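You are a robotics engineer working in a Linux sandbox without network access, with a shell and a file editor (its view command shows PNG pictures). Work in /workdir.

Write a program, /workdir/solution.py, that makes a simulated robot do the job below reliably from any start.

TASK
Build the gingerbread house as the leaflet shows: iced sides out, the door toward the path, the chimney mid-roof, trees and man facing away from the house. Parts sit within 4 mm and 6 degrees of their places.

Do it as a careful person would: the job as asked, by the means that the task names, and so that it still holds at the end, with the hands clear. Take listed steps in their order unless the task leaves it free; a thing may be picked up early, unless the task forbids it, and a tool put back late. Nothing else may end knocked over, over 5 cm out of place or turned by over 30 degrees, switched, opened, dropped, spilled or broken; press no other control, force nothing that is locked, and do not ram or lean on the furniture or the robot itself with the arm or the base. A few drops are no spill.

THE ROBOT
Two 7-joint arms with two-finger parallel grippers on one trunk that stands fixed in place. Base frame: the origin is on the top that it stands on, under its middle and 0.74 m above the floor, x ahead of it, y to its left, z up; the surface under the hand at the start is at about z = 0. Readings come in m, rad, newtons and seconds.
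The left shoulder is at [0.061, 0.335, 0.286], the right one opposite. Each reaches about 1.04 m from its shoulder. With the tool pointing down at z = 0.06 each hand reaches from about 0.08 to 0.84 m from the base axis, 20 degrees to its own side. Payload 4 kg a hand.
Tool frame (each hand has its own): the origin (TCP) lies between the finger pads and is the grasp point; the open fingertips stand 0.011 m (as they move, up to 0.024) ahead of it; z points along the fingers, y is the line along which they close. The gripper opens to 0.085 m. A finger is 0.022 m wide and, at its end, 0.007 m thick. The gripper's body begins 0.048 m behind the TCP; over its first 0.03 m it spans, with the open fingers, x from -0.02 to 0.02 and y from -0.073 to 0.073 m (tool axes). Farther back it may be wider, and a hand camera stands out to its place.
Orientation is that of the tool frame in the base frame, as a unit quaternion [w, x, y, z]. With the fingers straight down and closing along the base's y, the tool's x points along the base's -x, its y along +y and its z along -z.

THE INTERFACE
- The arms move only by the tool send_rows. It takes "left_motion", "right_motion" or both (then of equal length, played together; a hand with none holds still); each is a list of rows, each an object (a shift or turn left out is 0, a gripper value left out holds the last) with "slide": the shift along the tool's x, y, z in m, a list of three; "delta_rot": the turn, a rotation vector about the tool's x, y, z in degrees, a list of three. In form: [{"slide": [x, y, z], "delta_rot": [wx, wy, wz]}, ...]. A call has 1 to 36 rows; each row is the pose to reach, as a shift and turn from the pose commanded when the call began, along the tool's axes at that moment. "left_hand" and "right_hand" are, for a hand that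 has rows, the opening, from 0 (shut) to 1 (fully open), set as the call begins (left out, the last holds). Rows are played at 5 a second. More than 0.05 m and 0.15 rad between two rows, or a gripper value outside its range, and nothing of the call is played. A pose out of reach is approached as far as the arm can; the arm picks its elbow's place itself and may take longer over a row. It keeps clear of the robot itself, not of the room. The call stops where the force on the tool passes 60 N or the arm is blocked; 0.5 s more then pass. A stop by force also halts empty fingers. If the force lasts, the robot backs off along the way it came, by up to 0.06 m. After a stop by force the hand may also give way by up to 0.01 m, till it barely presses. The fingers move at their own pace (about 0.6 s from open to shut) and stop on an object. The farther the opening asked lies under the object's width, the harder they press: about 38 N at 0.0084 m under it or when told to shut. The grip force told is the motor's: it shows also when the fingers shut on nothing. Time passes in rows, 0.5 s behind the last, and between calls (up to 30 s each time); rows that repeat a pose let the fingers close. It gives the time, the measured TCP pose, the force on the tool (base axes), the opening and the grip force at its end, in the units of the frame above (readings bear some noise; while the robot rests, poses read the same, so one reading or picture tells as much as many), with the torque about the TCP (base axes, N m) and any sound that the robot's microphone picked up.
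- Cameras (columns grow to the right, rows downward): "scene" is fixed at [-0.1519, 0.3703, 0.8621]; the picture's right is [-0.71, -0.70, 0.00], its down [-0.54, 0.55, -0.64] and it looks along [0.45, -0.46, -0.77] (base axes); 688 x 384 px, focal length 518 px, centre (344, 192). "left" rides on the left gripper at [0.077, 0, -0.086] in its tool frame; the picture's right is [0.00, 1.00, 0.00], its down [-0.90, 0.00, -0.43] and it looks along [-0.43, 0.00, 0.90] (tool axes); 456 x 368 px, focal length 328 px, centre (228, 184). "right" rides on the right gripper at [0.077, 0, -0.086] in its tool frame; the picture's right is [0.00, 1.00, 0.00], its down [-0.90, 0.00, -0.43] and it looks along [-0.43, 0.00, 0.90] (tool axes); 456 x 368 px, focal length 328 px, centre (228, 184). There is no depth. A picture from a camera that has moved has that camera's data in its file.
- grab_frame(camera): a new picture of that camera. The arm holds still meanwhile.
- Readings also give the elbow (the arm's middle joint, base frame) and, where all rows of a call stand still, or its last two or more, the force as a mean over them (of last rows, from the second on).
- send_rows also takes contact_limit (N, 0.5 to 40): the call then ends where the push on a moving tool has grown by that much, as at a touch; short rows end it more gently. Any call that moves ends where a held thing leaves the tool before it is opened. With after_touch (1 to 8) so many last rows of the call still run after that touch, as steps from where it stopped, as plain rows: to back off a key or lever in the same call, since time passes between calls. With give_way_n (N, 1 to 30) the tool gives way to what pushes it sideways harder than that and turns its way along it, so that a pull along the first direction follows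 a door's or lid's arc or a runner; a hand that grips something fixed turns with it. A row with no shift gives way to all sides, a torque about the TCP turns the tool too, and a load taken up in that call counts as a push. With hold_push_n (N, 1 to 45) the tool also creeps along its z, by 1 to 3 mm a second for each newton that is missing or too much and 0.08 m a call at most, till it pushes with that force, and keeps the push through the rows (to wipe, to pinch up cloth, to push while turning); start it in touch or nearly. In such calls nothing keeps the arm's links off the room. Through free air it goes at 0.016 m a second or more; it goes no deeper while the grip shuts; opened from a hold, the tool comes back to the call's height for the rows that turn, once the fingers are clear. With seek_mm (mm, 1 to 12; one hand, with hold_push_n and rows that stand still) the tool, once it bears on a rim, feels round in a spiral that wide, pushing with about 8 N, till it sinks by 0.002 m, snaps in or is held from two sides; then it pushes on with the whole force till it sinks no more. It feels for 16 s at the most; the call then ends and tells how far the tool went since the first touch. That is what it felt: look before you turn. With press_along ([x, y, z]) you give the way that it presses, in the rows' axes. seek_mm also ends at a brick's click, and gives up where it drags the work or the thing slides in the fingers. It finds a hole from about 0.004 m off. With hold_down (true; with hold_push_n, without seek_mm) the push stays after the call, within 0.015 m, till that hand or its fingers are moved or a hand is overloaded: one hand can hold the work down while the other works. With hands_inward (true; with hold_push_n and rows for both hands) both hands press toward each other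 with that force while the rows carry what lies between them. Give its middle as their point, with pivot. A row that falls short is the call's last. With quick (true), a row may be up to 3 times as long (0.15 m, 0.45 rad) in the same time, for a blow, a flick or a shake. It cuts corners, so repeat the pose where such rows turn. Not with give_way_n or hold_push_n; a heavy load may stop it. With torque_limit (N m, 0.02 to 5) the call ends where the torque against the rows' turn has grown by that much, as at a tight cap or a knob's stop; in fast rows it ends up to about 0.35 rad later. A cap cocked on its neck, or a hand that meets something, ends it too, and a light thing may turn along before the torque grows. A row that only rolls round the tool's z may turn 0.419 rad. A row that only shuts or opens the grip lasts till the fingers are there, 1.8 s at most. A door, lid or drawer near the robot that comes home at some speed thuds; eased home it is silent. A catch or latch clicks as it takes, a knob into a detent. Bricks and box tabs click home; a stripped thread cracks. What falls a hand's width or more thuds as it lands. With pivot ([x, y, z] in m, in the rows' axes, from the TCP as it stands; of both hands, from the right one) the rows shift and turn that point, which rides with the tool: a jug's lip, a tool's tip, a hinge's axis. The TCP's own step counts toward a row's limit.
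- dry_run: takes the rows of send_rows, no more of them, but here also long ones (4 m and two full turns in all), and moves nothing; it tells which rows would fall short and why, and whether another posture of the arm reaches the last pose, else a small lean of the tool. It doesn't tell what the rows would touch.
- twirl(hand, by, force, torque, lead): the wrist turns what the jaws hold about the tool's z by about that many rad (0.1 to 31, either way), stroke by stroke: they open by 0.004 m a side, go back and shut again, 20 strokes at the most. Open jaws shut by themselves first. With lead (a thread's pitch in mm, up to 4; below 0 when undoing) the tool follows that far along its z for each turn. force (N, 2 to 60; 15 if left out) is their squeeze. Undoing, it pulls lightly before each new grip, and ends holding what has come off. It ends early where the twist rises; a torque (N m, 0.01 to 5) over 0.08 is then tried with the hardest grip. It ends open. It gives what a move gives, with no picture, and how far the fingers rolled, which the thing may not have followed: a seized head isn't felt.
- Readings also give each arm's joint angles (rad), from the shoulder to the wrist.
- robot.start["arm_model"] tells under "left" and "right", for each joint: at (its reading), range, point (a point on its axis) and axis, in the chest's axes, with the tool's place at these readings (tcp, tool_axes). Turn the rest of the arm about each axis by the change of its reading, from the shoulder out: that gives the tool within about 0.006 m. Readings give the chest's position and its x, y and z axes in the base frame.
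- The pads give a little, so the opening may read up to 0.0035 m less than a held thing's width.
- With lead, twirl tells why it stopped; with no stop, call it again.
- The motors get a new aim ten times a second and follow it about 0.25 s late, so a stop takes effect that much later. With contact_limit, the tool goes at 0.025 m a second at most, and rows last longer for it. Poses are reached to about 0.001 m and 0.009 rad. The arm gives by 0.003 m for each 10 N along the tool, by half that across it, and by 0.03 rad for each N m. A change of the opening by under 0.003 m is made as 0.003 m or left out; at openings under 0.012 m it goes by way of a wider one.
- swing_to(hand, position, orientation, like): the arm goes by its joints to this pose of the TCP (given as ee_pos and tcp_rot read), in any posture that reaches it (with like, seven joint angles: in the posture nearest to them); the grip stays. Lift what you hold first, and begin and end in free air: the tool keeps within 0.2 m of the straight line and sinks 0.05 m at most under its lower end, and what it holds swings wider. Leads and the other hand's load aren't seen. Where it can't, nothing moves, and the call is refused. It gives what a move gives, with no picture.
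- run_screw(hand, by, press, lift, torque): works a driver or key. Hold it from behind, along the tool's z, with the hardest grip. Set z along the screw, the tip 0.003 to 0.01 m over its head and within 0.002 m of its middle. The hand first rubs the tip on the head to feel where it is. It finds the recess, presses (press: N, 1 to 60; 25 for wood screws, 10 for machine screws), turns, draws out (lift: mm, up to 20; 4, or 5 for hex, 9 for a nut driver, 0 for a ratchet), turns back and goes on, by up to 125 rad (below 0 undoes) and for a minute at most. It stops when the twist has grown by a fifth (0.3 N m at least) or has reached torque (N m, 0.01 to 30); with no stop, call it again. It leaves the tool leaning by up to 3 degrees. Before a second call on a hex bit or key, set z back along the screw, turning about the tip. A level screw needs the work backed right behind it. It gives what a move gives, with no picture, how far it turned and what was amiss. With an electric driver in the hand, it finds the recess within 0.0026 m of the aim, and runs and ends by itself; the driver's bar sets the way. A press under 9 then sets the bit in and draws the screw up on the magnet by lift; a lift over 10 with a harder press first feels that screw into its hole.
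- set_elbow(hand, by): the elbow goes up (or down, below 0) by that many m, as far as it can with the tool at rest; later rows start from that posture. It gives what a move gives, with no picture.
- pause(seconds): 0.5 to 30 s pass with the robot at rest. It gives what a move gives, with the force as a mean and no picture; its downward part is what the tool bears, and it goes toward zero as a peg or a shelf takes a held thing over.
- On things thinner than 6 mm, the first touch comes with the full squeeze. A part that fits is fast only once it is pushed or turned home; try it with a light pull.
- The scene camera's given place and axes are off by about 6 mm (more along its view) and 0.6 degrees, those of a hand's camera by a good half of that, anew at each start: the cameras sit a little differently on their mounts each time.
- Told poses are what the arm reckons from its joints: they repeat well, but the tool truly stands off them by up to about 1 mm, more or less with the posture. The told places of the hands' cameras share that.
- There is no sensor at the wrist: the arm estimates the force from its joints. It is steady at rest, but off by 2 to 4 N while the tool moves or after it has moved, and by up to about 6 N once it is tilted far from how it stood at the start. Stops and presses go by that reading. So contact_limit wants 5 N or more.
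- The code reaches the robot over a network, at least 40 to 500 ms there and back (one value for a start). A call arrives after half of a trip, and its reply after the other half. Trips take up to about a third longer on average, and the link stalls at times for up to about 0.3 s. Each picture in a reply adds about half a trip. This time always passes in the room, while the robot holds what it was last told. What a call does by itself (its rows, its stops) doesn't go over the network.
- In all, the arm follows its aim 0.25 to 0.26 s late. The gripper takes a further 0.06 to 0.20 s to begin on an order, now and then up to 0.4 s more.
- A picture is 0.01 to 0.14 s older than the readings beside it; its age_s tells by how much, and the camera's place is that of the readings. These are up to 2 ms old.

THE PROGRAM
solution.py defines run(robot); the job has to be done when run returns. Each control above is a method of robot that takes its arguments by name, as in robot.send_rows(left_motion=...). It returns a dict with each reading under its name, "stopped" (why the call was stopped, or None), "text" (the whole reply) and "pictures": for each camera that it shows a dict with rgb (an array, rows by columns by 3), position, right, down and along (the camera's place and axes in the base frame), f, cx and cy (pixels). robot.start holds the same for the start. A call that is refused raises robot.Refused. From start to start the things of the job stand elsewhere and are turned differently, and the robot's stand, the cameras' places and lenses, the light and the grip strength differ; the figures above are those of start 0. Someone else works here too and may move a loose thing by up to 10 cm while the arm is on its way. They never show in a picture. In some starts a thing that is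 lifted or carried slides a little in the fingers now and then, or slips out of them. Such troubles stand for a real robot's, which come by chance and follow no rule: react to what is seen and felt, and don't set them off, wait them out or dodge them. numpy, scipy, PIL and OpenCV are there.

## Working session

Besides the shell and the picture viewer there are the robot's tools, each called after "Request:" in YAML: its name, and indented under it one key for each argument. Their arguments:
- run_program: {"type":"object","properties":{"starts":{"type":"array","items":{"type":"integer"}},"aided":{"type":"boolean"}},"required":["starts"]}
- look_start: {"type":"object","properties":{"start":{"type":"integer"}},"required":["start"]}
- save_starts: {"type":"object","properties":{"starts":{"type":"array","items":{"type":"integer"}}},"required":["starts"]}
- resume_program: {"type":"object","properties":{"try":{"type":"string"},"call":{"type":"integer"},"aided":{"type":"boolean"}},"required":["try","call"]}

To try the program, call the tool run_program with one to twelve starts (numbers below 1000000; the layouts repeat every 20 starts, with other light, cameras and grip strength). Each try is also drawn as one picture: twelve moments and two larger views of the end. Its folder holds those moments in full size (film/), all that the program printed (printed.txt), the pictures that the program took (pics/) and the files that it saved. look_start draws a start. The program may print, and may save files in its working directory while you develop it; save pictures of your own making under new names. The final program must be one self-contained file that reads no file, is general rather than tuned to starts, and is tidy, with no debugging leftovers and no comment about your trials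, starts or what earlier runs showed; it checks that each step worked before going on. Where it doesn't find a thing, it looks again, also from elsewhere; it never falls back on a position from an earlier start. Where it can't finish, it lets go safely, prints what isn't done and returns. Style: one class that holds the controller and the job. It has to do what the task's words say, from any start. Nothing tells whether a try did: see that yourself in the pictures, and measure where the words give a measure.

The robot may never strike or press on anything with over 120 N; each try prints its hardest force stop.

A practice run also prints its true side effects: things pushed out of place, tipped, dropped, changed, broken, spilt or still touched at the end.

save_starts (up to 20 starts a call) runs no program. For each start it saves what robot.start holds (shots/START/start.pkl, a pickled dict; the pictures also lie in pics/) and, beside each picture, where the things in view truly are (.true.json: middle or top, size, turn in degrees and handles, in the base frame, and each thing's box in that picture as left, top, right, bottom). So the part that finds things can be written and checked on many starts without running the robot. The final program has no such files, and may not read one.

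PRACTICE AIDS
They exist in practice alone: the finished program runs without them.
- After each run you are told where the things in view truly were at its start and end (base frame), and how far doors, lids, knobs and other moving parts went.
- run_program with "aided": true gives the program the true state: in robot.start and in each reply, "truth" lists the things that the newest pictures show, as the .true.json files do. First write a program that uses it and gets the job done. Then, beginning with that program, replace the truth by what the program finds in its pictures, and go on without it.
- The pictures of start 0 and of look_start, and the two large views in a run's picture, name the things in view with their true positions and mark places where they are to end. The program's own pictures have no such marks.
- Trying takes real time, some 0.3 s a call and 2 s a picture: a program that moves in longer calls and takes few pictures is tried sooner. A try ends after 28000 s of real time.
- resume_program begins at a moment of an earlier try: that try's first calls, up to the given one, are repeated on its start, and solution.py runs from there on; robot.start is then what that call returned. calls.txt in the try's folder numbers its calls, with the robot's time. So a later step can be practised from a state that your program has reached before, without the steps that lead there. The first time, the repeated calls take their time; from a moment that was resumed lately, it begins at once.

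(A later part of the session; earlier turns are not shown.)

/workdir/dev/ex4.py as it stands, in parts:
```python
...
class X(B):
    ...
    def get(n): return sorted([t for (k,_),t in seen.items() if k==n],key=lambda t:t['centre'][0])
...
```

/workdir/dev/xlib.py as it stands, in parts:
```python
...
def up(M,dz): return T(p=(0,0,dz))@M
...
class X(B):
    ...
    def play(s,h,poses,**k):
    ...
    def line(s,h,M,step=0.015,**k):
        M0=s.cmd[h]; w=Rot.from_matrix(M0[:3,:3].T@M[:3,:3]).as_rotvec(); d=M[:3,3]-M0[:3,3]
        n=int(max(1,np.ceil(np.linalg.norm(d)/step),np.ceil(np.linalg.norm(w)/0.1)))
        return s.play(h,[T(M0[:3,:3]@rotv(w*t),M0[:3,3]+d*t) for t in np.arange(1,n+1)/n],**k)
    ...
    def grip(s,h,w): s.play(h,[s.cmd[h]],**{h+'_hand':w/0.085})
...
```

```bash
cd /workdir; cat dev/ex4.py; cat dev/show.py dev/mont.py; cat dev/ex6.py
```

```text
def T(R=np.eye(3),p=(0,0,0)):
    M=np.eye(4); M[:3,:3]=R; M[:3,3]=p; return M
def up(M,dz): return T(p=(0,0,dz))@M
inv=np.linalg.inv
class X(B):
    def __init__(s,robot):
        B.__init__(s,robot); s.A={h:Arm(robot.start,h) for h in('left','right')}; s.cmd={h:T(*s.pose(h)[::-1]) for h in s.A}
    def now(s,h): return T(*s.pose(h)[::-1])
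    def play(s,h,poses,**k):
        while poses:
            I=inv(s.cmd[h]); rows=[]
            for M in poses[:36]:
                D=I@M; w=Rot.from_matrix(D[:3,:3]).as_rotvec(degrees=True)
                if np.linalg.norm(w)>170: break
                rows.append({'slide':D[:3,3].tolist(),'delta_rot':w.tolist()})
            s.last=s.r.send_rows(**{h+'_motion':rows},**k)
            s.cmd[h]=poses[len(rows)-1]; poses=poses[len(rows):]
            e=(s.now(h)-s.cmd[h])[:3,3]*1000
            if s.last['stopped'] or np.linalg.norm(e)>3:
                print('  STOP',s.last['t'],s.last['stopped'],e.round(1),s.last[h+'_wrist_force'],s.last[h+'_joint angles'],s.last[h+'_gripper_width']); s.cmd[h]=s.now(h); return False
            extra=[l for l in s.last['text'].split('\n') if not l.startswith(('left','right','chest','t:'))]
            if extra: print('  EXTRA',extra)
        return True
    def line(s,h,M,step=0.015,**k):
        M0=s.cmd[h]; w=Rot.from_matrix(M0[:3,:3].T@M[:3,:3]).as_rotvec(); d=M[:3,3]-M0[:3,3]
        n=int(max(1,np.ceil(np.linalg.norm(d)/step),np.ceil(np.linalg.norm(w)/0.1)))
        return s.play(h,[T(M0[:3,:3]@rotv(w*t),M0[:3,3]+d*t) for t in np.arange(1,n+1)/n],**k)
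    def cross(s,h,M):
        a=s.A[h]; q0=np.array(s.last[h+'_joint angles']); q1=a.ik(M[:3,3],M[:3,:3])[1]; M0=s.cmd[h]
        F=lambda t:T(*a.fk(q0+t*(q1-q0))[1::-1])
        ts=np.linspace(0,1,21); P=[F(t) for t in ts]
        L=max(max(np.linalg.norm(x[:3,3]-y[:3,3])/0.035,Rot.from_matrix(x[:3,:3].T@y[:3,:3]).magnitude()/0.125) for x,y in zip(P,P[1:]))*20
        n=int(L)+2; out=[]; E0=inv(P[0])@M0
        for t in np.arange(1,n+1)/n:
            Q=F(t)@T(rotv(Rot.from_matrix(E0[:3,:3]).as_rotvec()*(1-t)),E0[:3,3]*(1-t)); Q[2,3]=M0[2,3]+t*(M[2,3]-M0[2,3]); out.append(Q)
        out[-1]=M
        ok=s.play(h,out); print('  cross',h,q1.round(2),s.last[h+'_joint angles']); return ok
    def swing(s,h,M):
        q=s.A[h].ik(M[:3,3],M[:3,:3])[1]
        s.last=s.r.swing_to(hand=h,position=M[:3,3].tolist(),orientation=quat(M[:3,:3]),like=q.tolist()); s.cmd[h]=M
    def grip(s,h,w): s.play(h,[s.cmd[h]],**{h+'_hand':w/0.085})
    def snap(s,h,tag):
        r=s.shot(h,tag); s.shots[-1].update(w=s.last[h+'_gripper_width'],t=s.last['t']); return r['truth']
PARK={'left':T(Rz(130)@DOWN,(0.27,0.5,0.3)),'right':T(Rz(-130)@DOWN,(0.27,-0.5,0.3))}
def run(robot):
    b=X(robot)
    try: job(b)
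    finally: b.save()
def job(b):
    b.swing('right',PARK['right'])
    def camera(h,tgt,dist,yaw,tilt):
        R=Rz(yaw)@Ry(tilt)@DOWN; return T(R,np.array(tgt)-dist*R@CAMR[:,2]-R@CAMP)
    seen={}
    def note(tr):
        for t in tr:
            seen[t['name'].replace('gingerbread ',''),tuple(t['centre'])]=t
    for h,sg in(('left',1),('right',-1)):
        b.swing(h,camera(h,(0.32,sg*0.22,0.02),0.36,sg*25,0)); note(b.snap(h,'survey'))
        b.swing(h,camera(h,(0.32,sg*0.2,0.02),0.36,sg*90,0)); note(b.snap(h,'survey'))
        b.swing(h,camera(h,(0.32,sg*0.02,0.02),0.3,sg*90,10)); note(b.snap(h,'survey'))
        b.swing(h,camera(h,(0.32,sg*0.02,0.02),0.24,sg*180,10)); note(b.snap(h,'survey'))
        b.swing(h,camera(h,(0.32,sg*0.02,0.02),0.24,sg*0,10)); note(b.snap(h,'survey'))
        b.swing(h,PARK[h])
    def get(n): return sorted([t for (k,_),t in seen.items() if k==n],key=lambda t:t['centre'][0])
    def posof(n,t):
        c=np.array(t['centre']); R=Rz(t['yaw'])
        if n=='roof': return T(R@Rx(-90),[*(c+R@[0,-0.036,0])[:2],0.015])
        return T(R,[c[0],c[1],0.012])
    cb=get('cake board')[0]; C=T(Rz(cb['yaw']),[*cb['centre'][:2],0.022])
    W=get('wall'); RF=get('roof'); TR=get('tree')
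    def roof(sg): return T(Rz(90*sg),(0,0.031,0.1))@T(Rx(-52))@T(p=(0,-0.003,-0.0715))
    steps=[('wall',W[1],T(Rz(90),(0.038,0.031,0))),('wall',W[0],T(Rz(-90),(-0.038,0.031,0))),
      ('door gable',get('door gable')[0],T(p=(0,-0.009,0))),('window gable',get('window gable')[0],T(Rz(180),(0,0.071,0))),
      ('roof',RF[0],roof(1)),('roof',RF[1],roof(-1)),('chimney',get('chimney')[0],T(p=(0,0.031,0.096))),
      ('tree',TR[0],T(p=(-0.072,-0.05,0))),('tree',TR[1],T(p=(0.072,-0.05,0))),('man',get('man')[0],T(p=(0.03,-0.08,0)))]
    active=None
    for n,t,G in steps:
        if t['tilt']: continue
        P=posof(n,t); G=C@G
        if n=='roof': gs=[T(Rx(-90)@Rz(a),(0,-0.028,0.034)) for a in (0,90,180,270)]
        else:
            hh={'wall':0.063,'tree':0.062,'man':0.061,'chimney':0.044}.get(n,0.096)
            gs=[T(Rz(a)@DOWN,(0,0,hh)) for a in(0,180)]
        best=None
        for h in b.A:
            for g in gs:
                r=[b.A[h].ik(M[:3,3],M[:3,:3]) for M in (P@g,G@g,up(G@g,0.08),up(P@g,0.08))]
                if any(x is None for x in r): continue
                c=sum(x[0] for x in r)+0.1*np.abs(r[0][1]-r[1][1]).sum()+(5 if (P@g@[0.1,0,0,1])[0]>0.49 else 0)+(0.2 if (P[1,3]>0)!=(h=='left') else 0)+(2 if n=='roof' and (G@g)[2,0]<-0.1 else 0)
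                if best is None or c<best[0]: best=(c,h,g)
        c,h,g=best; print(n,t['centre'],h,round(c,2),b.last['t'])
        if active and active!=h: b.swing(active,PARK[active])
        active=h
        th={'roof':0.019,'chimney':0.024}.get(n,0.006)
        H=0.125 if n in('wall','door gable','window gable') else 0.15
        Hs=max((P@g)[2,3]+H-0.012,(G@g)[2,3]+0.06)
        at=lambda M,z:up(M,z-M[2,3])
        b.swing(h,at(P@g,Hs)); b.line(h,up(P@g,0.07),**{h+'_hand':(th+0.022)/0.085})
        tr=b.snap(h,'hover '+n)
        k=min([x for x in tr if x['name']==t['name']] or [t],key=lambda x:np.linalg.norm(np.subtract(x['centre'],t['centre'])))
        if k['centre']!=t['centre']: print('  MOVED',t['centre'],k['centre'],k['yaw']); P=posof(n,k); b.line(h,up(P@g,0.07))
        b.line(h,P@g,0.01,contact_limit=8); b.grip(h,0); print('  w',b.last[h+'_gripper_width'],b.last[h+'_gripper_force'],b.last[h+'_wrist_force'])
        def held(tag):
            tr=b.snap(h,tag+' '+n); e=b.now(h)@inv(g); hh={'wall':0.0315,'tree':0.033,'man':0.030,'chimney':0.021}.get(n,0.05)
            c=(e@([0,0,hh,1] if n!='roof' else [0,-0.008,0.036,1]))[:3]
            k=min([x for x in tr if x['name']==t['name']] or [t],key=lambda x:np.linalg.norm(x['centre']-c))
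            print('  ',tag,b.last['t'],((k['centre']-c)*1000).round(1),k['yaw'],k['tilt'],k['foot_top_z'],'w',b.last[h+'_gripper_width'],b.last[h+'_wrist_force'])
        b.line(h,up(P@g,0.02),0.006); b.line(h,at(P@g,Hs)); held('lifted')
        b.cross(h,at(G@g,Hs))
        e={'wall':0.016,'roof':0.02,'chimney':0.02,'tree':0.016,'man':0.016}.get(n,0.07)
        b.line(h,up(G@g,e)); held('over')
        b.line(h,up(G@g,-0.003),0.004,contact_limit=6); print('  seat',((b.now(h)-G@g)[:3,3]*1000).round(1),b.last[h+'_wrist_force']); held('seated')
        b.grip(h,th+0.014); b.line(h,b.cmd[h]@T(p=(0,0,-0.05)),0.01); held('released'); b.line(h,at(b.cmd[h],Hs))
    b.swing(active,PARK[active])
    h='left'
    for yaw in (0,90,180): b.swing(h,camera(h,(0.33,0.02,0.08),0.27,yaw,-10)); b.snap(h,'end')
import pickle,cv2,sys
from dev.mont import mont
S=pickle.load(open(sys.argv[1]+'/shots.pkl','rb'))
idx=eval(sys.argv[2]) if len(sys.argv)>2 else range(len(S))
cv2.imwrite('view/a.png',mont([S[i]['pic']['rgb'][...,::-1].copy() for i in idx],int(sys.argv[3]) if len(sys.argv)>3 else 4,float(sys.argv[4]) if len(sys.argv)>4 else 1,[f"{i} {S[i]['tag']}" for i in idx]))
import cv2, numpy as np, sys
def mont(files, cols, scale=1.0, labels=None):
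    ims=[cv2.imread(f) if isinstance(f,str) else f for f in files]
    if scale!=1: ims=[cv2.resize(i,None,fx=scale,fy=scale,interpolation=cv2.INTER_CUBIC) for i in ims]
    h=max(i.shape[0] for i in ims); w=max(i.shape[1] for i in ims)
    rows=(len(ims)+cols-1)//cols
    out=np.zeros((rows*h,cols*w,3),np.uint8)
    for k,i in enumerate(ims):
        r,c=divmod(k,cols); out[r*h:r*h+i.shape[0],c*w:c*w+i.shape[1]]=i
        if labels: cv2.putText(out,str(labels[k]),(c*w+5,r*h+20),0,0.6,(0,255,0),2)
    return out
if __name__=='__main__':
    o=sys.argv[1]; cols=int(sys.argv[2]); sc=float(sys.argv[3]); fs=sys.argv[4:]
    cv2.imwrite(o,mont(fs,cols,sc,[f.split('/')[-1] if 'shots' not in f else f.split('/')[1] for f in fs]))
    seen={t['name'].replace('gingerbread ','')+str(t['centre']):t for t in b.r.start['truth']}
    def get(n): return sorted([t for k,t in seen.items() if k.startswith(n)],key=lambda t:t['centre'][0])
    b.swing('right',PARK['right'])
    h='left'
    for n,t,z,pre in (('wall',get('wall')[1],0.075,9.5),('door',get('door')[0],0.104,12.5),('window',get('window')[0],0.104,16),('tree',max(get('tree'),key=lambda t:t['centre'][1]),0.066,26),('man',get('man')[0],0.068,9.5)):
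        c=np.array(t['centre'])
        R=Rz(t['yaw']+180)@DOWN
        M=T(R,[c[0],c[1],z]); b.swing(h,up(M,0.12)); b.line(h,M,**{h+'_hand':26/85})
        out=f'{n} pre {pre}: '
        for u in (5.2,4.8,4.5,4.8,4.5,4.2,4.5,4.2,3.9,3.9):
            b.grip(h,pre/1000); b.play(h,[M]*3,**{h+'_hand':u/85})
            out+=f" {u}>{b.last[h+'_gripper_width']*1000:.1f}/{b.last[h+'_gripper_force']:.0f}"
        print(out); b.grip(h,0.02)
        b.line(h,up(M,0.12))
```

```bash
cd /workdir; python3 -m dev.show runs/006_start0 "range(0,12)" 4 1; cp view/a.png view/b.png; python3 -m dev.show runs/006_start0 "range(12,28)" 4 1; cat shots/0/pics/*scene.true.json | head -c 3000
```

```text
{"time_s": 0.0, "things": [{"name": "cake board", "centre": [0.309, 0.02, 0.022], "size": [0.2, 0.2, 0.019], "yaw": -91.0, "tilt": 0, "foot_top_z": [0.012, 0.031], "box": [228, 183, 372, 306]}, {"name": "gingerbread wall", "centre": [0.224, 0.212, 0.044], "size": [0.11, 0.006, 0.063], "yaw": -91.0, "tilt": 0, "foot_top_z": [0.012, 0.075], "box": [218, 298, 277, 358]}, {"name": "gingerbread wall", "centre": [0.284, 0.21, 0.044], "size": [0.11, 0.006, 0.063], "yaw": -91.0, "tilt": 0, "foot_top_z": [0.012, 0.075], "box": [200, 276, 256, 335]}, {"name": "gingerbread door gable", "centre": [0.349, 0.214, 0.062], "size": [0.121, 0.006, 0.1], "yaw": -91.0, "tilt": 0, "foot_top_z": [0.012, 0.112], "box": [194, 252, 230, 293]}, {"name": "gingerbread window gable", "centre": [0.419, 0.212, 0.062], "size": [0.121, 0.006, 0.1], "yaw": -91.0, "tilt": 0, "foot_top_z": [0.012, 0.112], "box": [181, 229, 208, 261]}, {"name": "gingerbread roof", "centre": [0.309, -0.17, 0.023], "size": [0.116, 0.072, 0.022], "yaw": -91.0, "tilt": 0, "foot_top_z": [0.012, 0.034], "handles": [[0.307, -0.17, 0.026]], "box": [335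, 163, 397, 212]}, {"name": "gingerbread roof", "centre": [0.409, -0.173, 0.023], "size": [0.116, 0.072, 0.022], "yaw": -91.0, "tilt": 0, "foot_top_z": [0.012, 0.034], "handles": [[0.407, -0.173, 0.026]], "box": [303, 139, 364, 185]}, {"name": "gingerbread chimney", "centre": [0.343, -0.302, 0.033], "size": [0.03, 0.024, 0.042], "yaw": -28.0, "tilt": 0, "foot_top_z": [0.012, 0.054], "box": [388, 128, 404, 152]}, {"name": "gingerbread tree", "centre": [0.231, -0.124, 0.045], "size": [0.04, 0.006, 0.066], "yaw": -91.0, "tilt": 0, "foot_top_z": [0.012, 0.078], "box": [372, 200, 387, 224]}, {"name": "gingerbread man", "centre": [0.23, -0.191, 0.042], "size": [0.039, 0.006, 0.06], "yaw": -91.0, "tilt": 0, "foot_top_z": [0.012, 0.073], "box": [395, 182, 410, 205]}, {"name": "gingerbread tree", "centre": [0.228, -0.258, 0.045], "size": [0.04, 0.006, 0.066], "yaw": -91.0, "tilt": 0, "foot_top_z": [0.012, 0.078], "box": [416, 163, 430, 187]}, {"name": "leaflet", "centre": [0.598, -0.169, 0.133], "size": [0.42, 0.193, 0.265], "yaw": -88.0, "tilt": 0, "foot_top_z": [0.0, 0.265], "box": [174, 0, 365, 197]}, {"name": "yellow t-shirt", "centre": [0.624, 0.186, 0.035], "corners": [[0.721, 0.183, 0.031], [0.606, 0.309, 0.005], [0.509, 0.216, 0.003], [0.675, 0.1, 0.059]], "top_z": 0.103, "own_corners": [[0.648, 0.126, 0.001], [0.601, 0.177, 0.001], [0.635, 0.292, 0.001], [0.663, 0.21, 0.001]], "lies_open": 0.17, "neck": [0.645, 0.202, 0.077], "box": [103, 146, 177, 224]}, {"name": "parts board", "centre": [0.314, 0.02, 0.011], "size": [0.66, 0.3, 0.022], "yaw": -91.0, "tilt": 0, "foot_top_z": [0.0, 0.022], "box": [188, 121, 463, 384]}]}
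```

View /workdir/view/b.png

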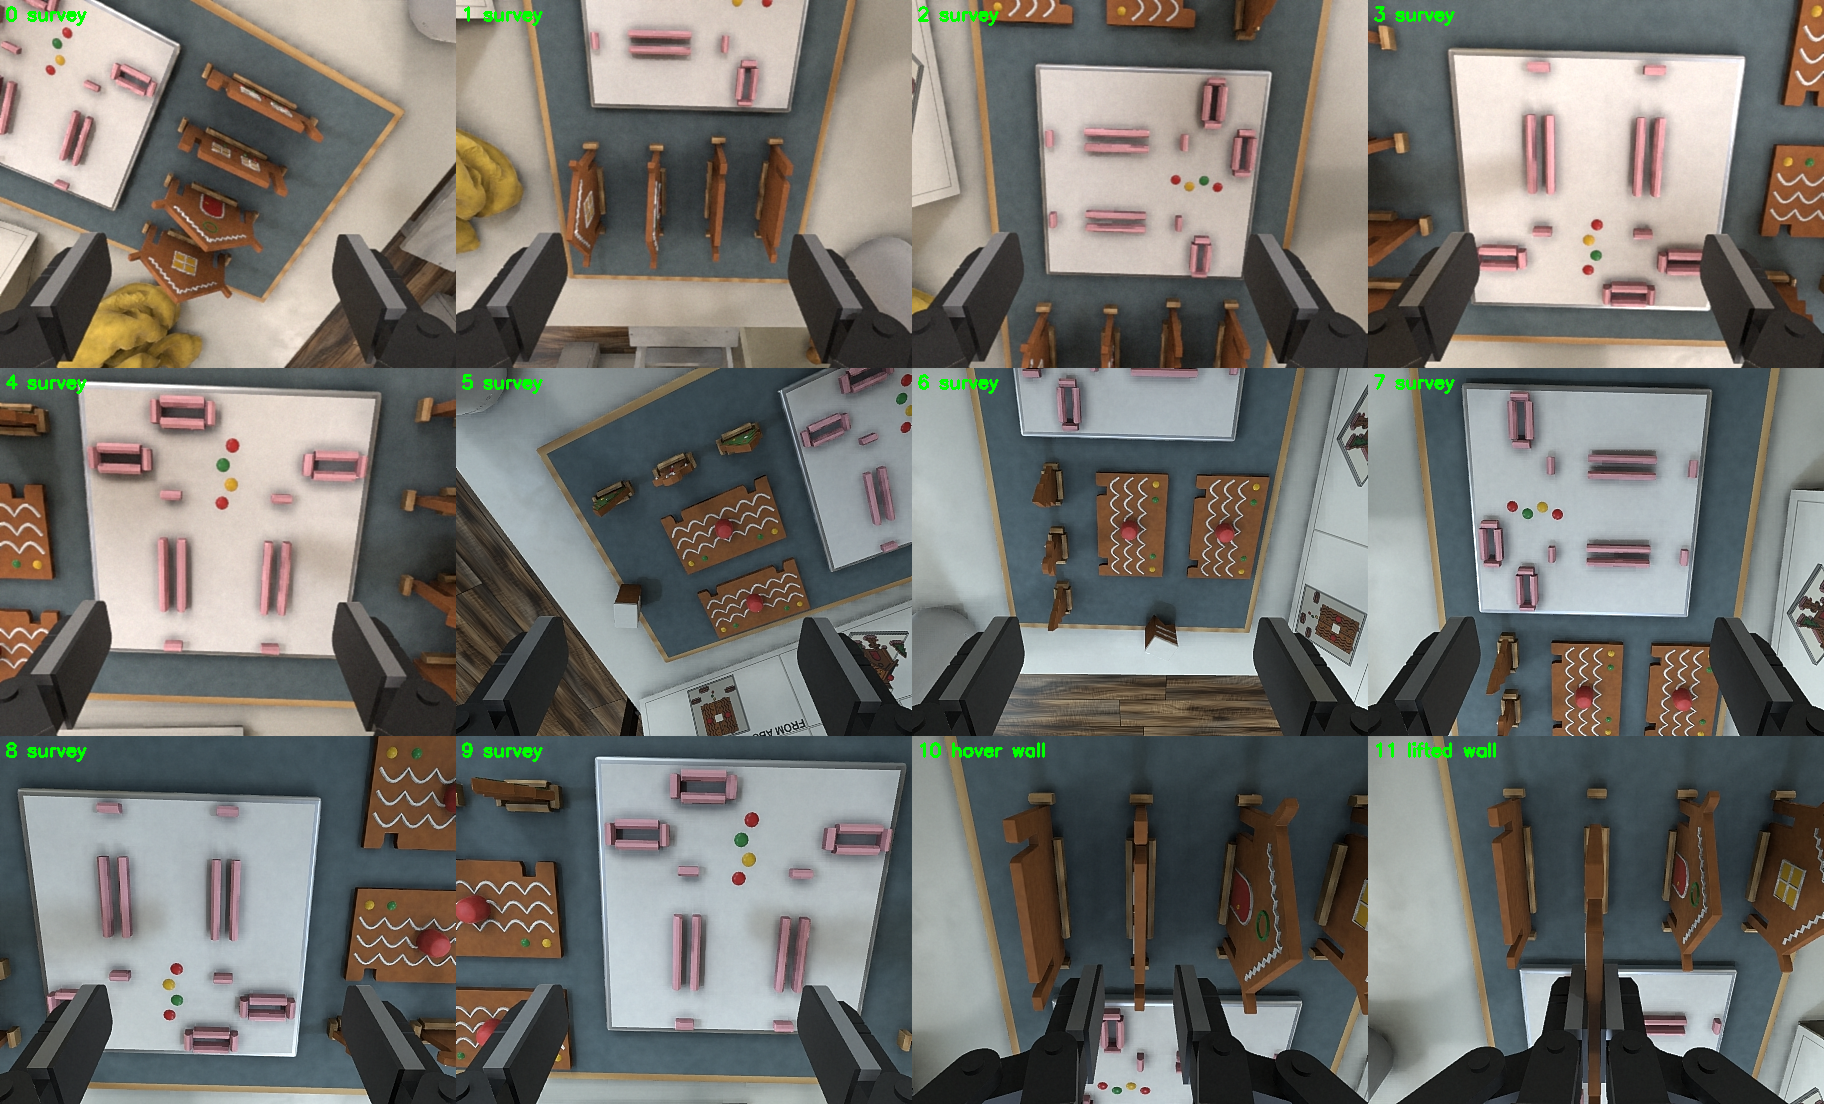

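View /workdir/view/a.png

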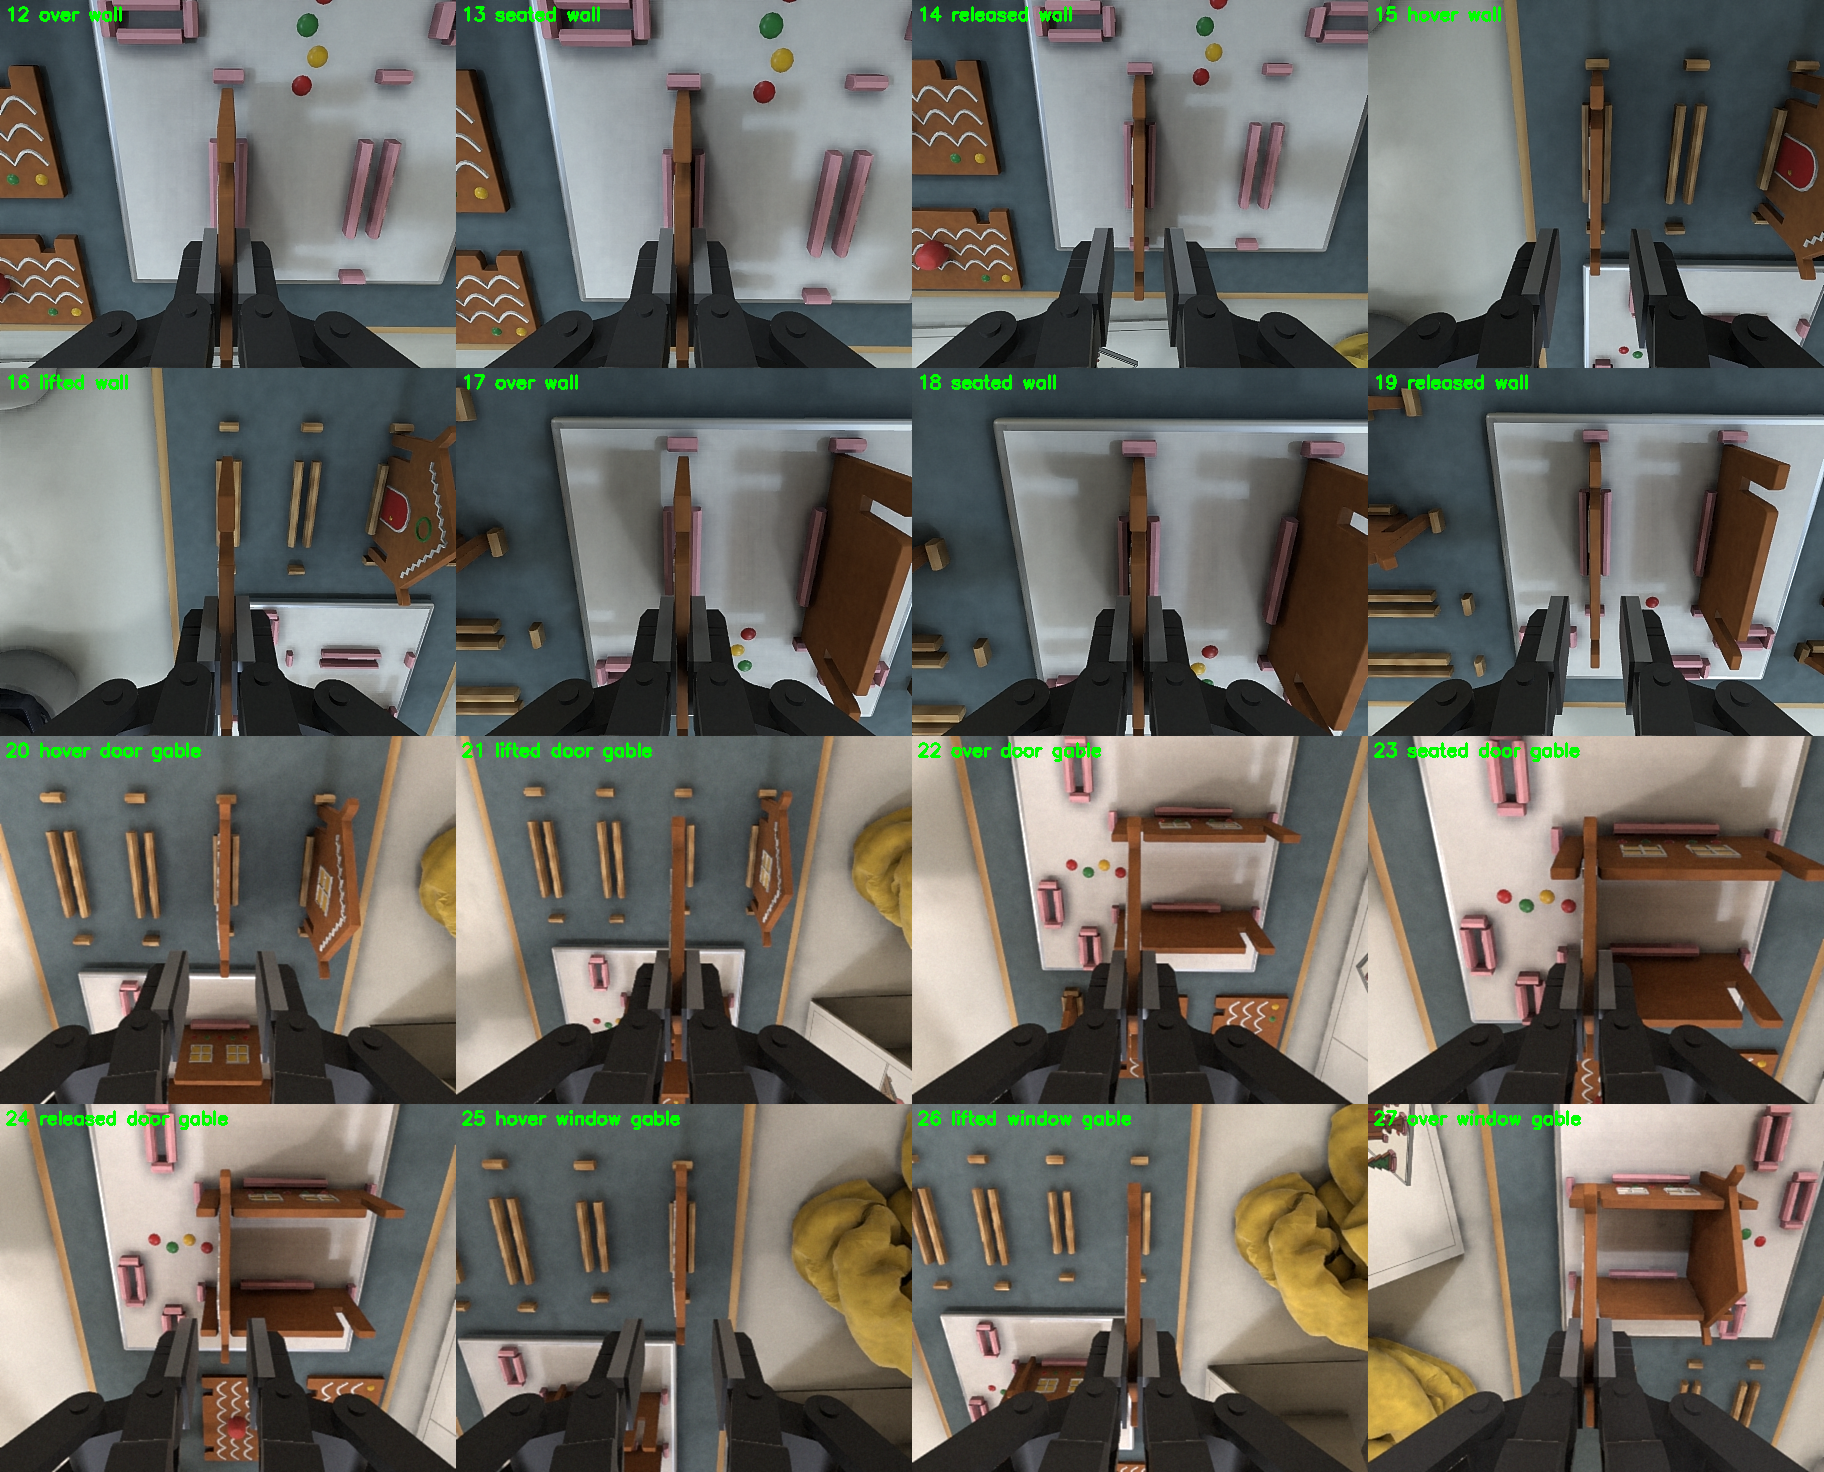

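```bash
cd /workdir; python3 - <<'E'
s=open('dev/ex4.py').read()
job=s[s.index('def job(b):')+len('def job(b):\n'):]
job=job.replace("b.grip(h,0); print('  w'","b.play(h,[b.cmd[h]]*3,**{h+'_hand':{'roof':15.5,'chimney':21}.get(n,4.5)/85}); print('  w'")
job=job.replace("b.line(h,up(G@g,-0.003),0.004,contact_limit=6)","b.line(h,up(G@g,-0.001),0.003,contact_limit=6)")
job=job.replace("b.grip(h,th+0.014)","b.grip(h,th+0.012)")
open('dev/ex7.py','w').write(job)
E
cat dev/base.py dev/kin.py dev/xlib.py dev/ex7.py > solution.py; python3 -c "import solution"; tail -5 dev/xlib.py
```

```text
def run(robot):
    b=X(robot)
    try: job(b)
    finally: b.save()
def job(b):
```

Request:
run_program:
  starts: [1,3]
  aided: true

```text
start 1: the program ran to its end; ended at 461 s after 206 calls; force stops 0; side effects: none; picture: runs/009_start1/film.png
truly, at the start (base frame, m): cake board middle [0.299, 0.028, 0.022], turned -93.0 degrees; gingerbread wall middle [0.22, 0.223, 0.044], turned -93.0 degrees; gingerbread wall middle [0.28, 0.219, 0.044], turned -93.0 degrees; gingerbread door gable middle [0.345, 0.22, 0.062], turned -93.0 degrees; gingerbread window gable middle [0.415, 0.216, 0.062], turned -93.0 degrees; gingerbread roof middle [0.282, -0.151, 0.023], turned 107.0 degrees; gingerbread roof middle [0.392, -0.168, 0.023], turned -93.0 degrees; gingerbread chimney middle [0.398, -0.294, 0.033], turned 57.0 degrees; gingerbread tree middle [0.216, -0.112, 0.045], turned -93.0 degrees; gingerbread man middle [0.212, -0.179, 0.042], turned -93.0 degrees; gingerbread tree middle [0.208, -0.247, 0.045], turned -93.0 degrees; leaflet middle [0.602, -0.139, 0.133], turned -92.0 degrees; yellow t-shirt middle [0.624, 0.186, 0.035], its own corners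 (two of the hem, then the upper outer ends) [[0.648, 0.126, 0.001], [0.601, 0.177, 0.001], [0.635, 0.292, 0.001], [0.663, 0.21, 0.001]], the middle of its top edge [0.645, 0.202, 0.077], 17% lying open; parts board middle [0.304, 0.028, 0.011], turned -93.0 degrees
truly, at the end (base frame, m): cake board middle [0.299, 0.028, 0.022], turned -93.0 degrees; gingerbread wall middle [0.331, 0.064, 0.054], turned 177.0 degrees; gingerbread wall middle [0.328, -0.012, 0.054], turned -3.0 degrees; gingerbread door gable middle [0.29, 0.029, 0.072], turned -93.0 degrees; gingerbread window gable middle [0.37, 0.025, 0.072], turned 87.0 degrees; gingerbread roof middle [0.328, -0.009, 0.107], turned -3.0 degrees; gingerbread roof middle [0.348, 0.123, 0.033], turned -179.0 degrees; gingerbread chimney middle [0.33, 0.019, 0.037], turned 20.0 degrees; gingerbread tree middle [0.243, -0.042, 0.055], turned -94.0 degrees; gingerbread man middle [0.216, 0.002, 0.052], turned -93.0 degrees; gingerbread tree middle [0.252, 0.102, 0.055], turned -93.0 degrees; parts board middle [0.304, 0.028, 0.011], turned -93.0 degrees; leaflet middle [0.602, -0.139, 0.133], turned -92.0 degrees; yellow t-shirt middle [0.624, 0.186, 0.035], its own corners (two of the hem, then the upper outer ends) [[0.648, 0.126, 0.001], [0.601, 0.177, 0.001], [0.635, 0.292, 0.001], [0.663, 0.21, 0.001]], the middle of its top edge [0.645, 0.202, 0.077], 17% lying open
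.8] [0.8, 0.4, 1.3] [0.667, 0.483, 0.592, 2.354, -1.351, 0.958, -2.061] 0.0179
  seat [1.1 0.4 5.8] [0.8, 0.4, 1.3]
   seated 280.9 [ 2.2 -0.4  0.4] 166.0 39 [0.082, 0.147] w 0.0179 [0.8, 0.4, 1.3]
   released 284.5 [  -5.4 -102.3  -46.7] -3.0 40 [0.075, 0.138] w 0.0316 [-0.9, 0.0, 0.6]
chimney [0.398, -0.294, 0.033] right 0.47 286.0
  w 0.0231 5.1 [0.5, -1.0, 2.8]
   lifted 322.8 [-0.2  0.8 -0.9] 57.0 0 [0.178, 0.22] w 0.0231 [0.3, -1.7, 0.0]
  cross right [ 0.92  0.41  0.    1.63 -0.    1.11  0.6 ] [0.379, 0.552, -0.85, 1.604, 0.44, 1.19, 0.195]
   over 332.5 [ 0.1 -1.1 -1.2] -93.0 0 [0.137, 0.179] w 0.0231 [-0.3, -1.9, 2.2]
  seat [-0.2  0.3 -0.4] [0.6, -0.8, 2.7]
   seated 335.2 [ 0.2 -0.6  0.4] -93.0 1 [0.117, 0.16] w 0.0231 [0.6, -0.8, 2.7]
   released 338.8 [   0.3   -7.6 -151.1] 17.0 90 [0.022, 0.052] w 0.036 [-0.3, -1.0, 0.8]
tree [0.208, -0.247, 0.045] left 0.77 340.3
  w 0.006 2.2 [1.1, -1.1, 1.9]
   lifted 367.8 [-0.6 -0.7 -0.6] -93.0 1 [0.15, 0.216] w 0.006 [0.3, -0.4, 0.4]
  cross left [ 0.86  0.1   0.    2.09 -0.    0.95  0.76] [0.838, 0.101, -0.024, 2.093, 0.002, 0.948, 0.759]
   over 374.1 [ 0.2 -0.8 -0. ] -93.0 0 [0.038, 0.104] w 0.006 [1.0, 0.0, 0.9]
  seat [-0.5  0.2 -0.1] [0.9, -0.1, 3.2]
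   seated 376.6 [-0.2 -0.7  0.1] -93.0 1 [0.022, 0.088] w 0.006 [0.9, -0.1, 3.2]
   released 380.3 [ -0.7  -0.2 -49.6] -93.0 0 [0.022, 0.088] w 0.0179 [0.9, 0.1, 0.0]
tree [0.216, -0.112, 0.045] left 0.26 383.0
  w 0.006 4.4 [1.4, 0.6, 2.1]
   lifted 397.5 [-0.1 -0.9  0.4] -93.0 0 [0.151, 0.217] w 0.006 [1.1, 1.1, 0.1]
  cross left [ 1.1   0.35  0.    1.75 -0.    1.04  0.52] [1.087, 0.349, -0.021, 1.754, 0.005, 1.038, 0.513]
   over 402.0 [-0.4 -1.   0.6] -93.0 0 [0.038, 0.104] w 0.006 [0.2, -1.2, 1.7]
  seat [ 0.1 -0.7  1. ] [1.1, -0.4, 6.2]
   seated 404.5 [-0.4  0.1  8. ] -93.0 1 [0.031, 0.097] w 0.006 [1.1, -0.4, 6.2]
   released 408.7 [ -0.7  -0.6 -49.4] -94.0 2 [0.022, 0.088] w 0.0179 [0.5, -0.2, -1.0]
man [0.212, -0.179, 0.042] left 0.35 411.2
  w 0.0056 4.5 [0.5, -0.2, 1.9]
   lifted 425.2 [-0.6 -0.2 -0.4] -93.0 1 [0.15, 0.21] w 0.0056 [0.4, -0.7, 0.1]
  cross left [ 1.12  0.24  0.    1.91 -0.    0.99  0.5 ] [1.105, 0.243, -0.016, 1.915, 0.002, 0.984, 0.503]
   over 430.4 [-0.7 -0.4  0.4] -93.0 1 [0.038, 0.098] w 0.0056 [0.4, 0.1, 1.3]
  seat [-0.3  0.1  0.2] [-1.5, -0.3, 4.6]
   seated 432.9 [-0.  -0.3 -0.2] -93.0 2 [0.022, 0.083] w 0.006 [-1.5, -0.3, 4.6]
   released 436.6 [ -1.1  -0.  -49.1] -93.0 0 [0.022, 0.083] w 0.0179 [0.7, -0.3, 0.2]

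start 3: the program ran to its end; ended at 373 s after 203 calls; force stops 0; side effects: none; picture: runs/009_start3/film.png
truly, at the start (base frame, m): cake board middle [0.326, 0.035, 0.022], turned -91.0 degrees; gingerbread wall middle [0.241, 0.227, 0.044], turned -91.0 degrees; gingerbread wall middle [0.301, 0.225, 0.044], turned -91.0 degrees; gingerbread door gable middle [0.366, 0.229, 0.062], turned -91.0 degrees; gingerbread window gable middle [0.436, 0.227, 0.062], turned -91.0 degrees; gingerbread roof middle [0.325, -0.155, 0.023], turned -91.0 degrees; gingerbread roof middle [0.425, -0.158, 0.023], turned -91.0 degrees; gingerbread chimney middle [0.308, -0.272, 0.033], turned -1.0 degrees; gingerbread tree middle [0.248, -0.108, 0.045], turned -91.0 degrees; gingerbread man middle [0.246, -0.175, 0.042], turned -91.0 degrees; gingerbread tree middle [0.244, -0.243, 0.045], turned -91.0 degrees; leaflet middle [0.6, -0.175, 0.133], turned -90.0 degrees; yellow t-shirt middle [0.624, 0.186, 0.035], its own corners (two of the hem, then the upper outer ends) [[0.648, 0.126, 0.001], [0.601, 0.177, 0.001], [0.635, 0.292, 0.001], [0.663, 0.21, 0.001]], the middle of its top edge [0.645, 0.202, 0.077], 17% lying open; parts board middle [0.331, 0.035, 0.011], turned -91.0 degrees
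truly, at the end (base frame, m): cake board middle [0.327, 0.035, 0.022], turned -91.0 degrees; gingerbread wall middle [0.358, 0.072, 0.054], turned 180.0 degrees; gingerbread wall middle [0.356, -0.004, 0.054], turned 0.0 degrees; gingerbread door gable middle [0.317, 0.035, 0.072], turned -91.0 degrees; gingerbread window gable middle [0.398, 0.034, 0.072], turned 89.0 degrees; gingerbread roof middle [0.357, -0.001, 0.107], turned 0.0 degrees; gingerbread roof middle [0.359, 0.07, 0.107], turned 180.0 degrees; gingerbread chimney middle [0.357, 0.034, 0.138], turned -90.0 degrees; gingerbread tree middle [0.273, -0.036, 0.055], turned -91.0 degrees; gingerbread man middle [0.244, 0.007, 0.052], turned -91.0 degrees; gingerbread tree middle [0.277, 0.108, 0.055], turned -91.0 degrees; parts board middle [0.331, 0.035, 0.011], turned -91.0 degrees; leaflet middle [0.6, -0.175, 0.133], turned -90.0 degrees; yellow t-shirt middle [0.624, 0.186, 0.035], its own corners (two of the hem, then the upper outer ends) [[0.648, 0.126, 0.001], [0.601, 0.177, 0.001], [0.635, 0.292, 0.001], [0.663, 0.21, 0.001]], the middle of its top edge [0.645, 0.202, 0.077], 17% lying open
65]
   over 276.7 [0.7 0.2 0.5] -91.0 0 [0.138, 0.18] w 0.0232 [0.0, -1.8, -0.3]
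  seat [ 0.  -0.5 -1.1] [-0.5, -1.5, -0.2]
   seated 278.7 [0.  0.9 1.1] -91.0 0 [0.118, 0.16] w 0.0232 [-0.5, -1.5, -0.2]
   released 281.4 [  0.1  -0.2 -50.3] -90.0 0 [0.117, 0.159] w 0.036 [0.0, 0.1, -3.4]
tree [0.244, -0.243, 0.045] left 0.62 282.3
  w 0.0056 4.4 [-0.8, -1.0, 1.5]
   lifted 295.2 [ 0.7 -1.   0.5] -91.0 0 [0.151, 0.217] w 0.0056 [0.3, -0.9, -2.5]
  cross left [ 0.79  0.13  0.    2.06 -0.    0.95  0.8 ] [0.761, 0.129, -0.031, 2.058, 0.003, 0.956, 0.791]
   over 300.7 [ 0.7 -0.1  0.4] -91.0 0 [0.038, 0.104] w 0.0056 [0.0, -0.6, -1.2]
  STOP 302.9 stopped in row 6 (left hand): the force on the tool changed by as much as was asked; the commanded pose now lies on the row's line, as far along as the tool got [-0.6  0.2  0.4] [-1.6, -1.0, 0.9] [0.789, 0.407, -0.003, 2.258, 0.0, 0.478, 0.794] 0.0056
  seat [-0.6  0.2 -0.6] [-1.6, -1.0, 0.9]
   seated 302.9 [ 0.4 -0.1  0.6] -91.0 1 [0.022, 0.088] w 0.0056 [-1.6, -1.0, 0.9]
   released 305.7 [ -0.2   0.1 -49.4] -91.0 0 [0.022, 0.088] w 0.018 [-1.1, -0.6, -3.7]
tree [0.248, -0.108, 0.045] left 0.26 307.6
  w 0.0056 5.1 [0.4, -0.7, 1.2]
   lifted 320.0 [ 0.  -0.7 -0.2] -91.0 0 [0.15, 0.216] w 0.0056 [0.6, -1.9, -2.1]
  cross left [ 1.04  0.37  0.    1.72 -0.    1.05  0.55] [1.049, 0.368, 0.019, 1.724, -0.01, 1.049, 0.56]
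   over 323.6 [ 0.7 -0.7 -0.1] -91.0 0 [0.038, 0.104] w 0.0056 [-0.2, -0.3, -1.0]
  STOP 325.4 stopped in row 5 (left hand): the force on the tool changed by as much as was asked; the commanded pose now lies on the row's line, as far along as the tool got [-1.  -0.6  7.3] [-1.6, -0.4, -0.6] [1.054, 0.564, 0.024, 1.885, -0.024, 0.698, 0.574] 0.006
  seat [-1.  -0.6  6.3] [-1.6, -0.4, -0.6]
   seated 325.4 [ 0.4 -0.4  0.7] -91.0 1 [0.028, 0.095] w 0.006 [-1.6, -0.4, -0.6]
   released 328.3 [ -1.8   0.1 -57.1] -91.0 0 [0.022, 0.088] w 0.018 [0.5, -1.0, -1.0]
man [0.246, -0.175, 0.042] left 0.35 329.9
  w 0.0056 5.2 [1.6, -0.5, 0.4]
   lifted 342.3 [ 0.4 -0.2  0.4] -91.0 0 [0.151, 0.211] w 0.0056 [0.9, 0.8, -1.4]
  cross left [ 1.05  0.26  0.    1.89 -0.    0.99  0.54] [1.012, 0.264, -0.045, 1.887, 0.017, 0.99, 0.524]
   over 346.7 [ 0.6 -0.2  1.5] -91.0 0 [0.038, 0.099] w 0.0056 [0.2, -0.8, -0.4]
  seat [-1.   0.6 -0.7] [-2.5, -0.8, 2.1]
   seated 348.6 [ 0.5 -0.   0.7] -91.0 1 [0.022, 0.083] w 0.006 [-2.5, -0.8, 2.1]
   released 351.4 [ -1.4   0.3 -49.2] -91.0 0 [0.022, 0.083] w 0.018 [-1.9, -0.3, -1.6]
```

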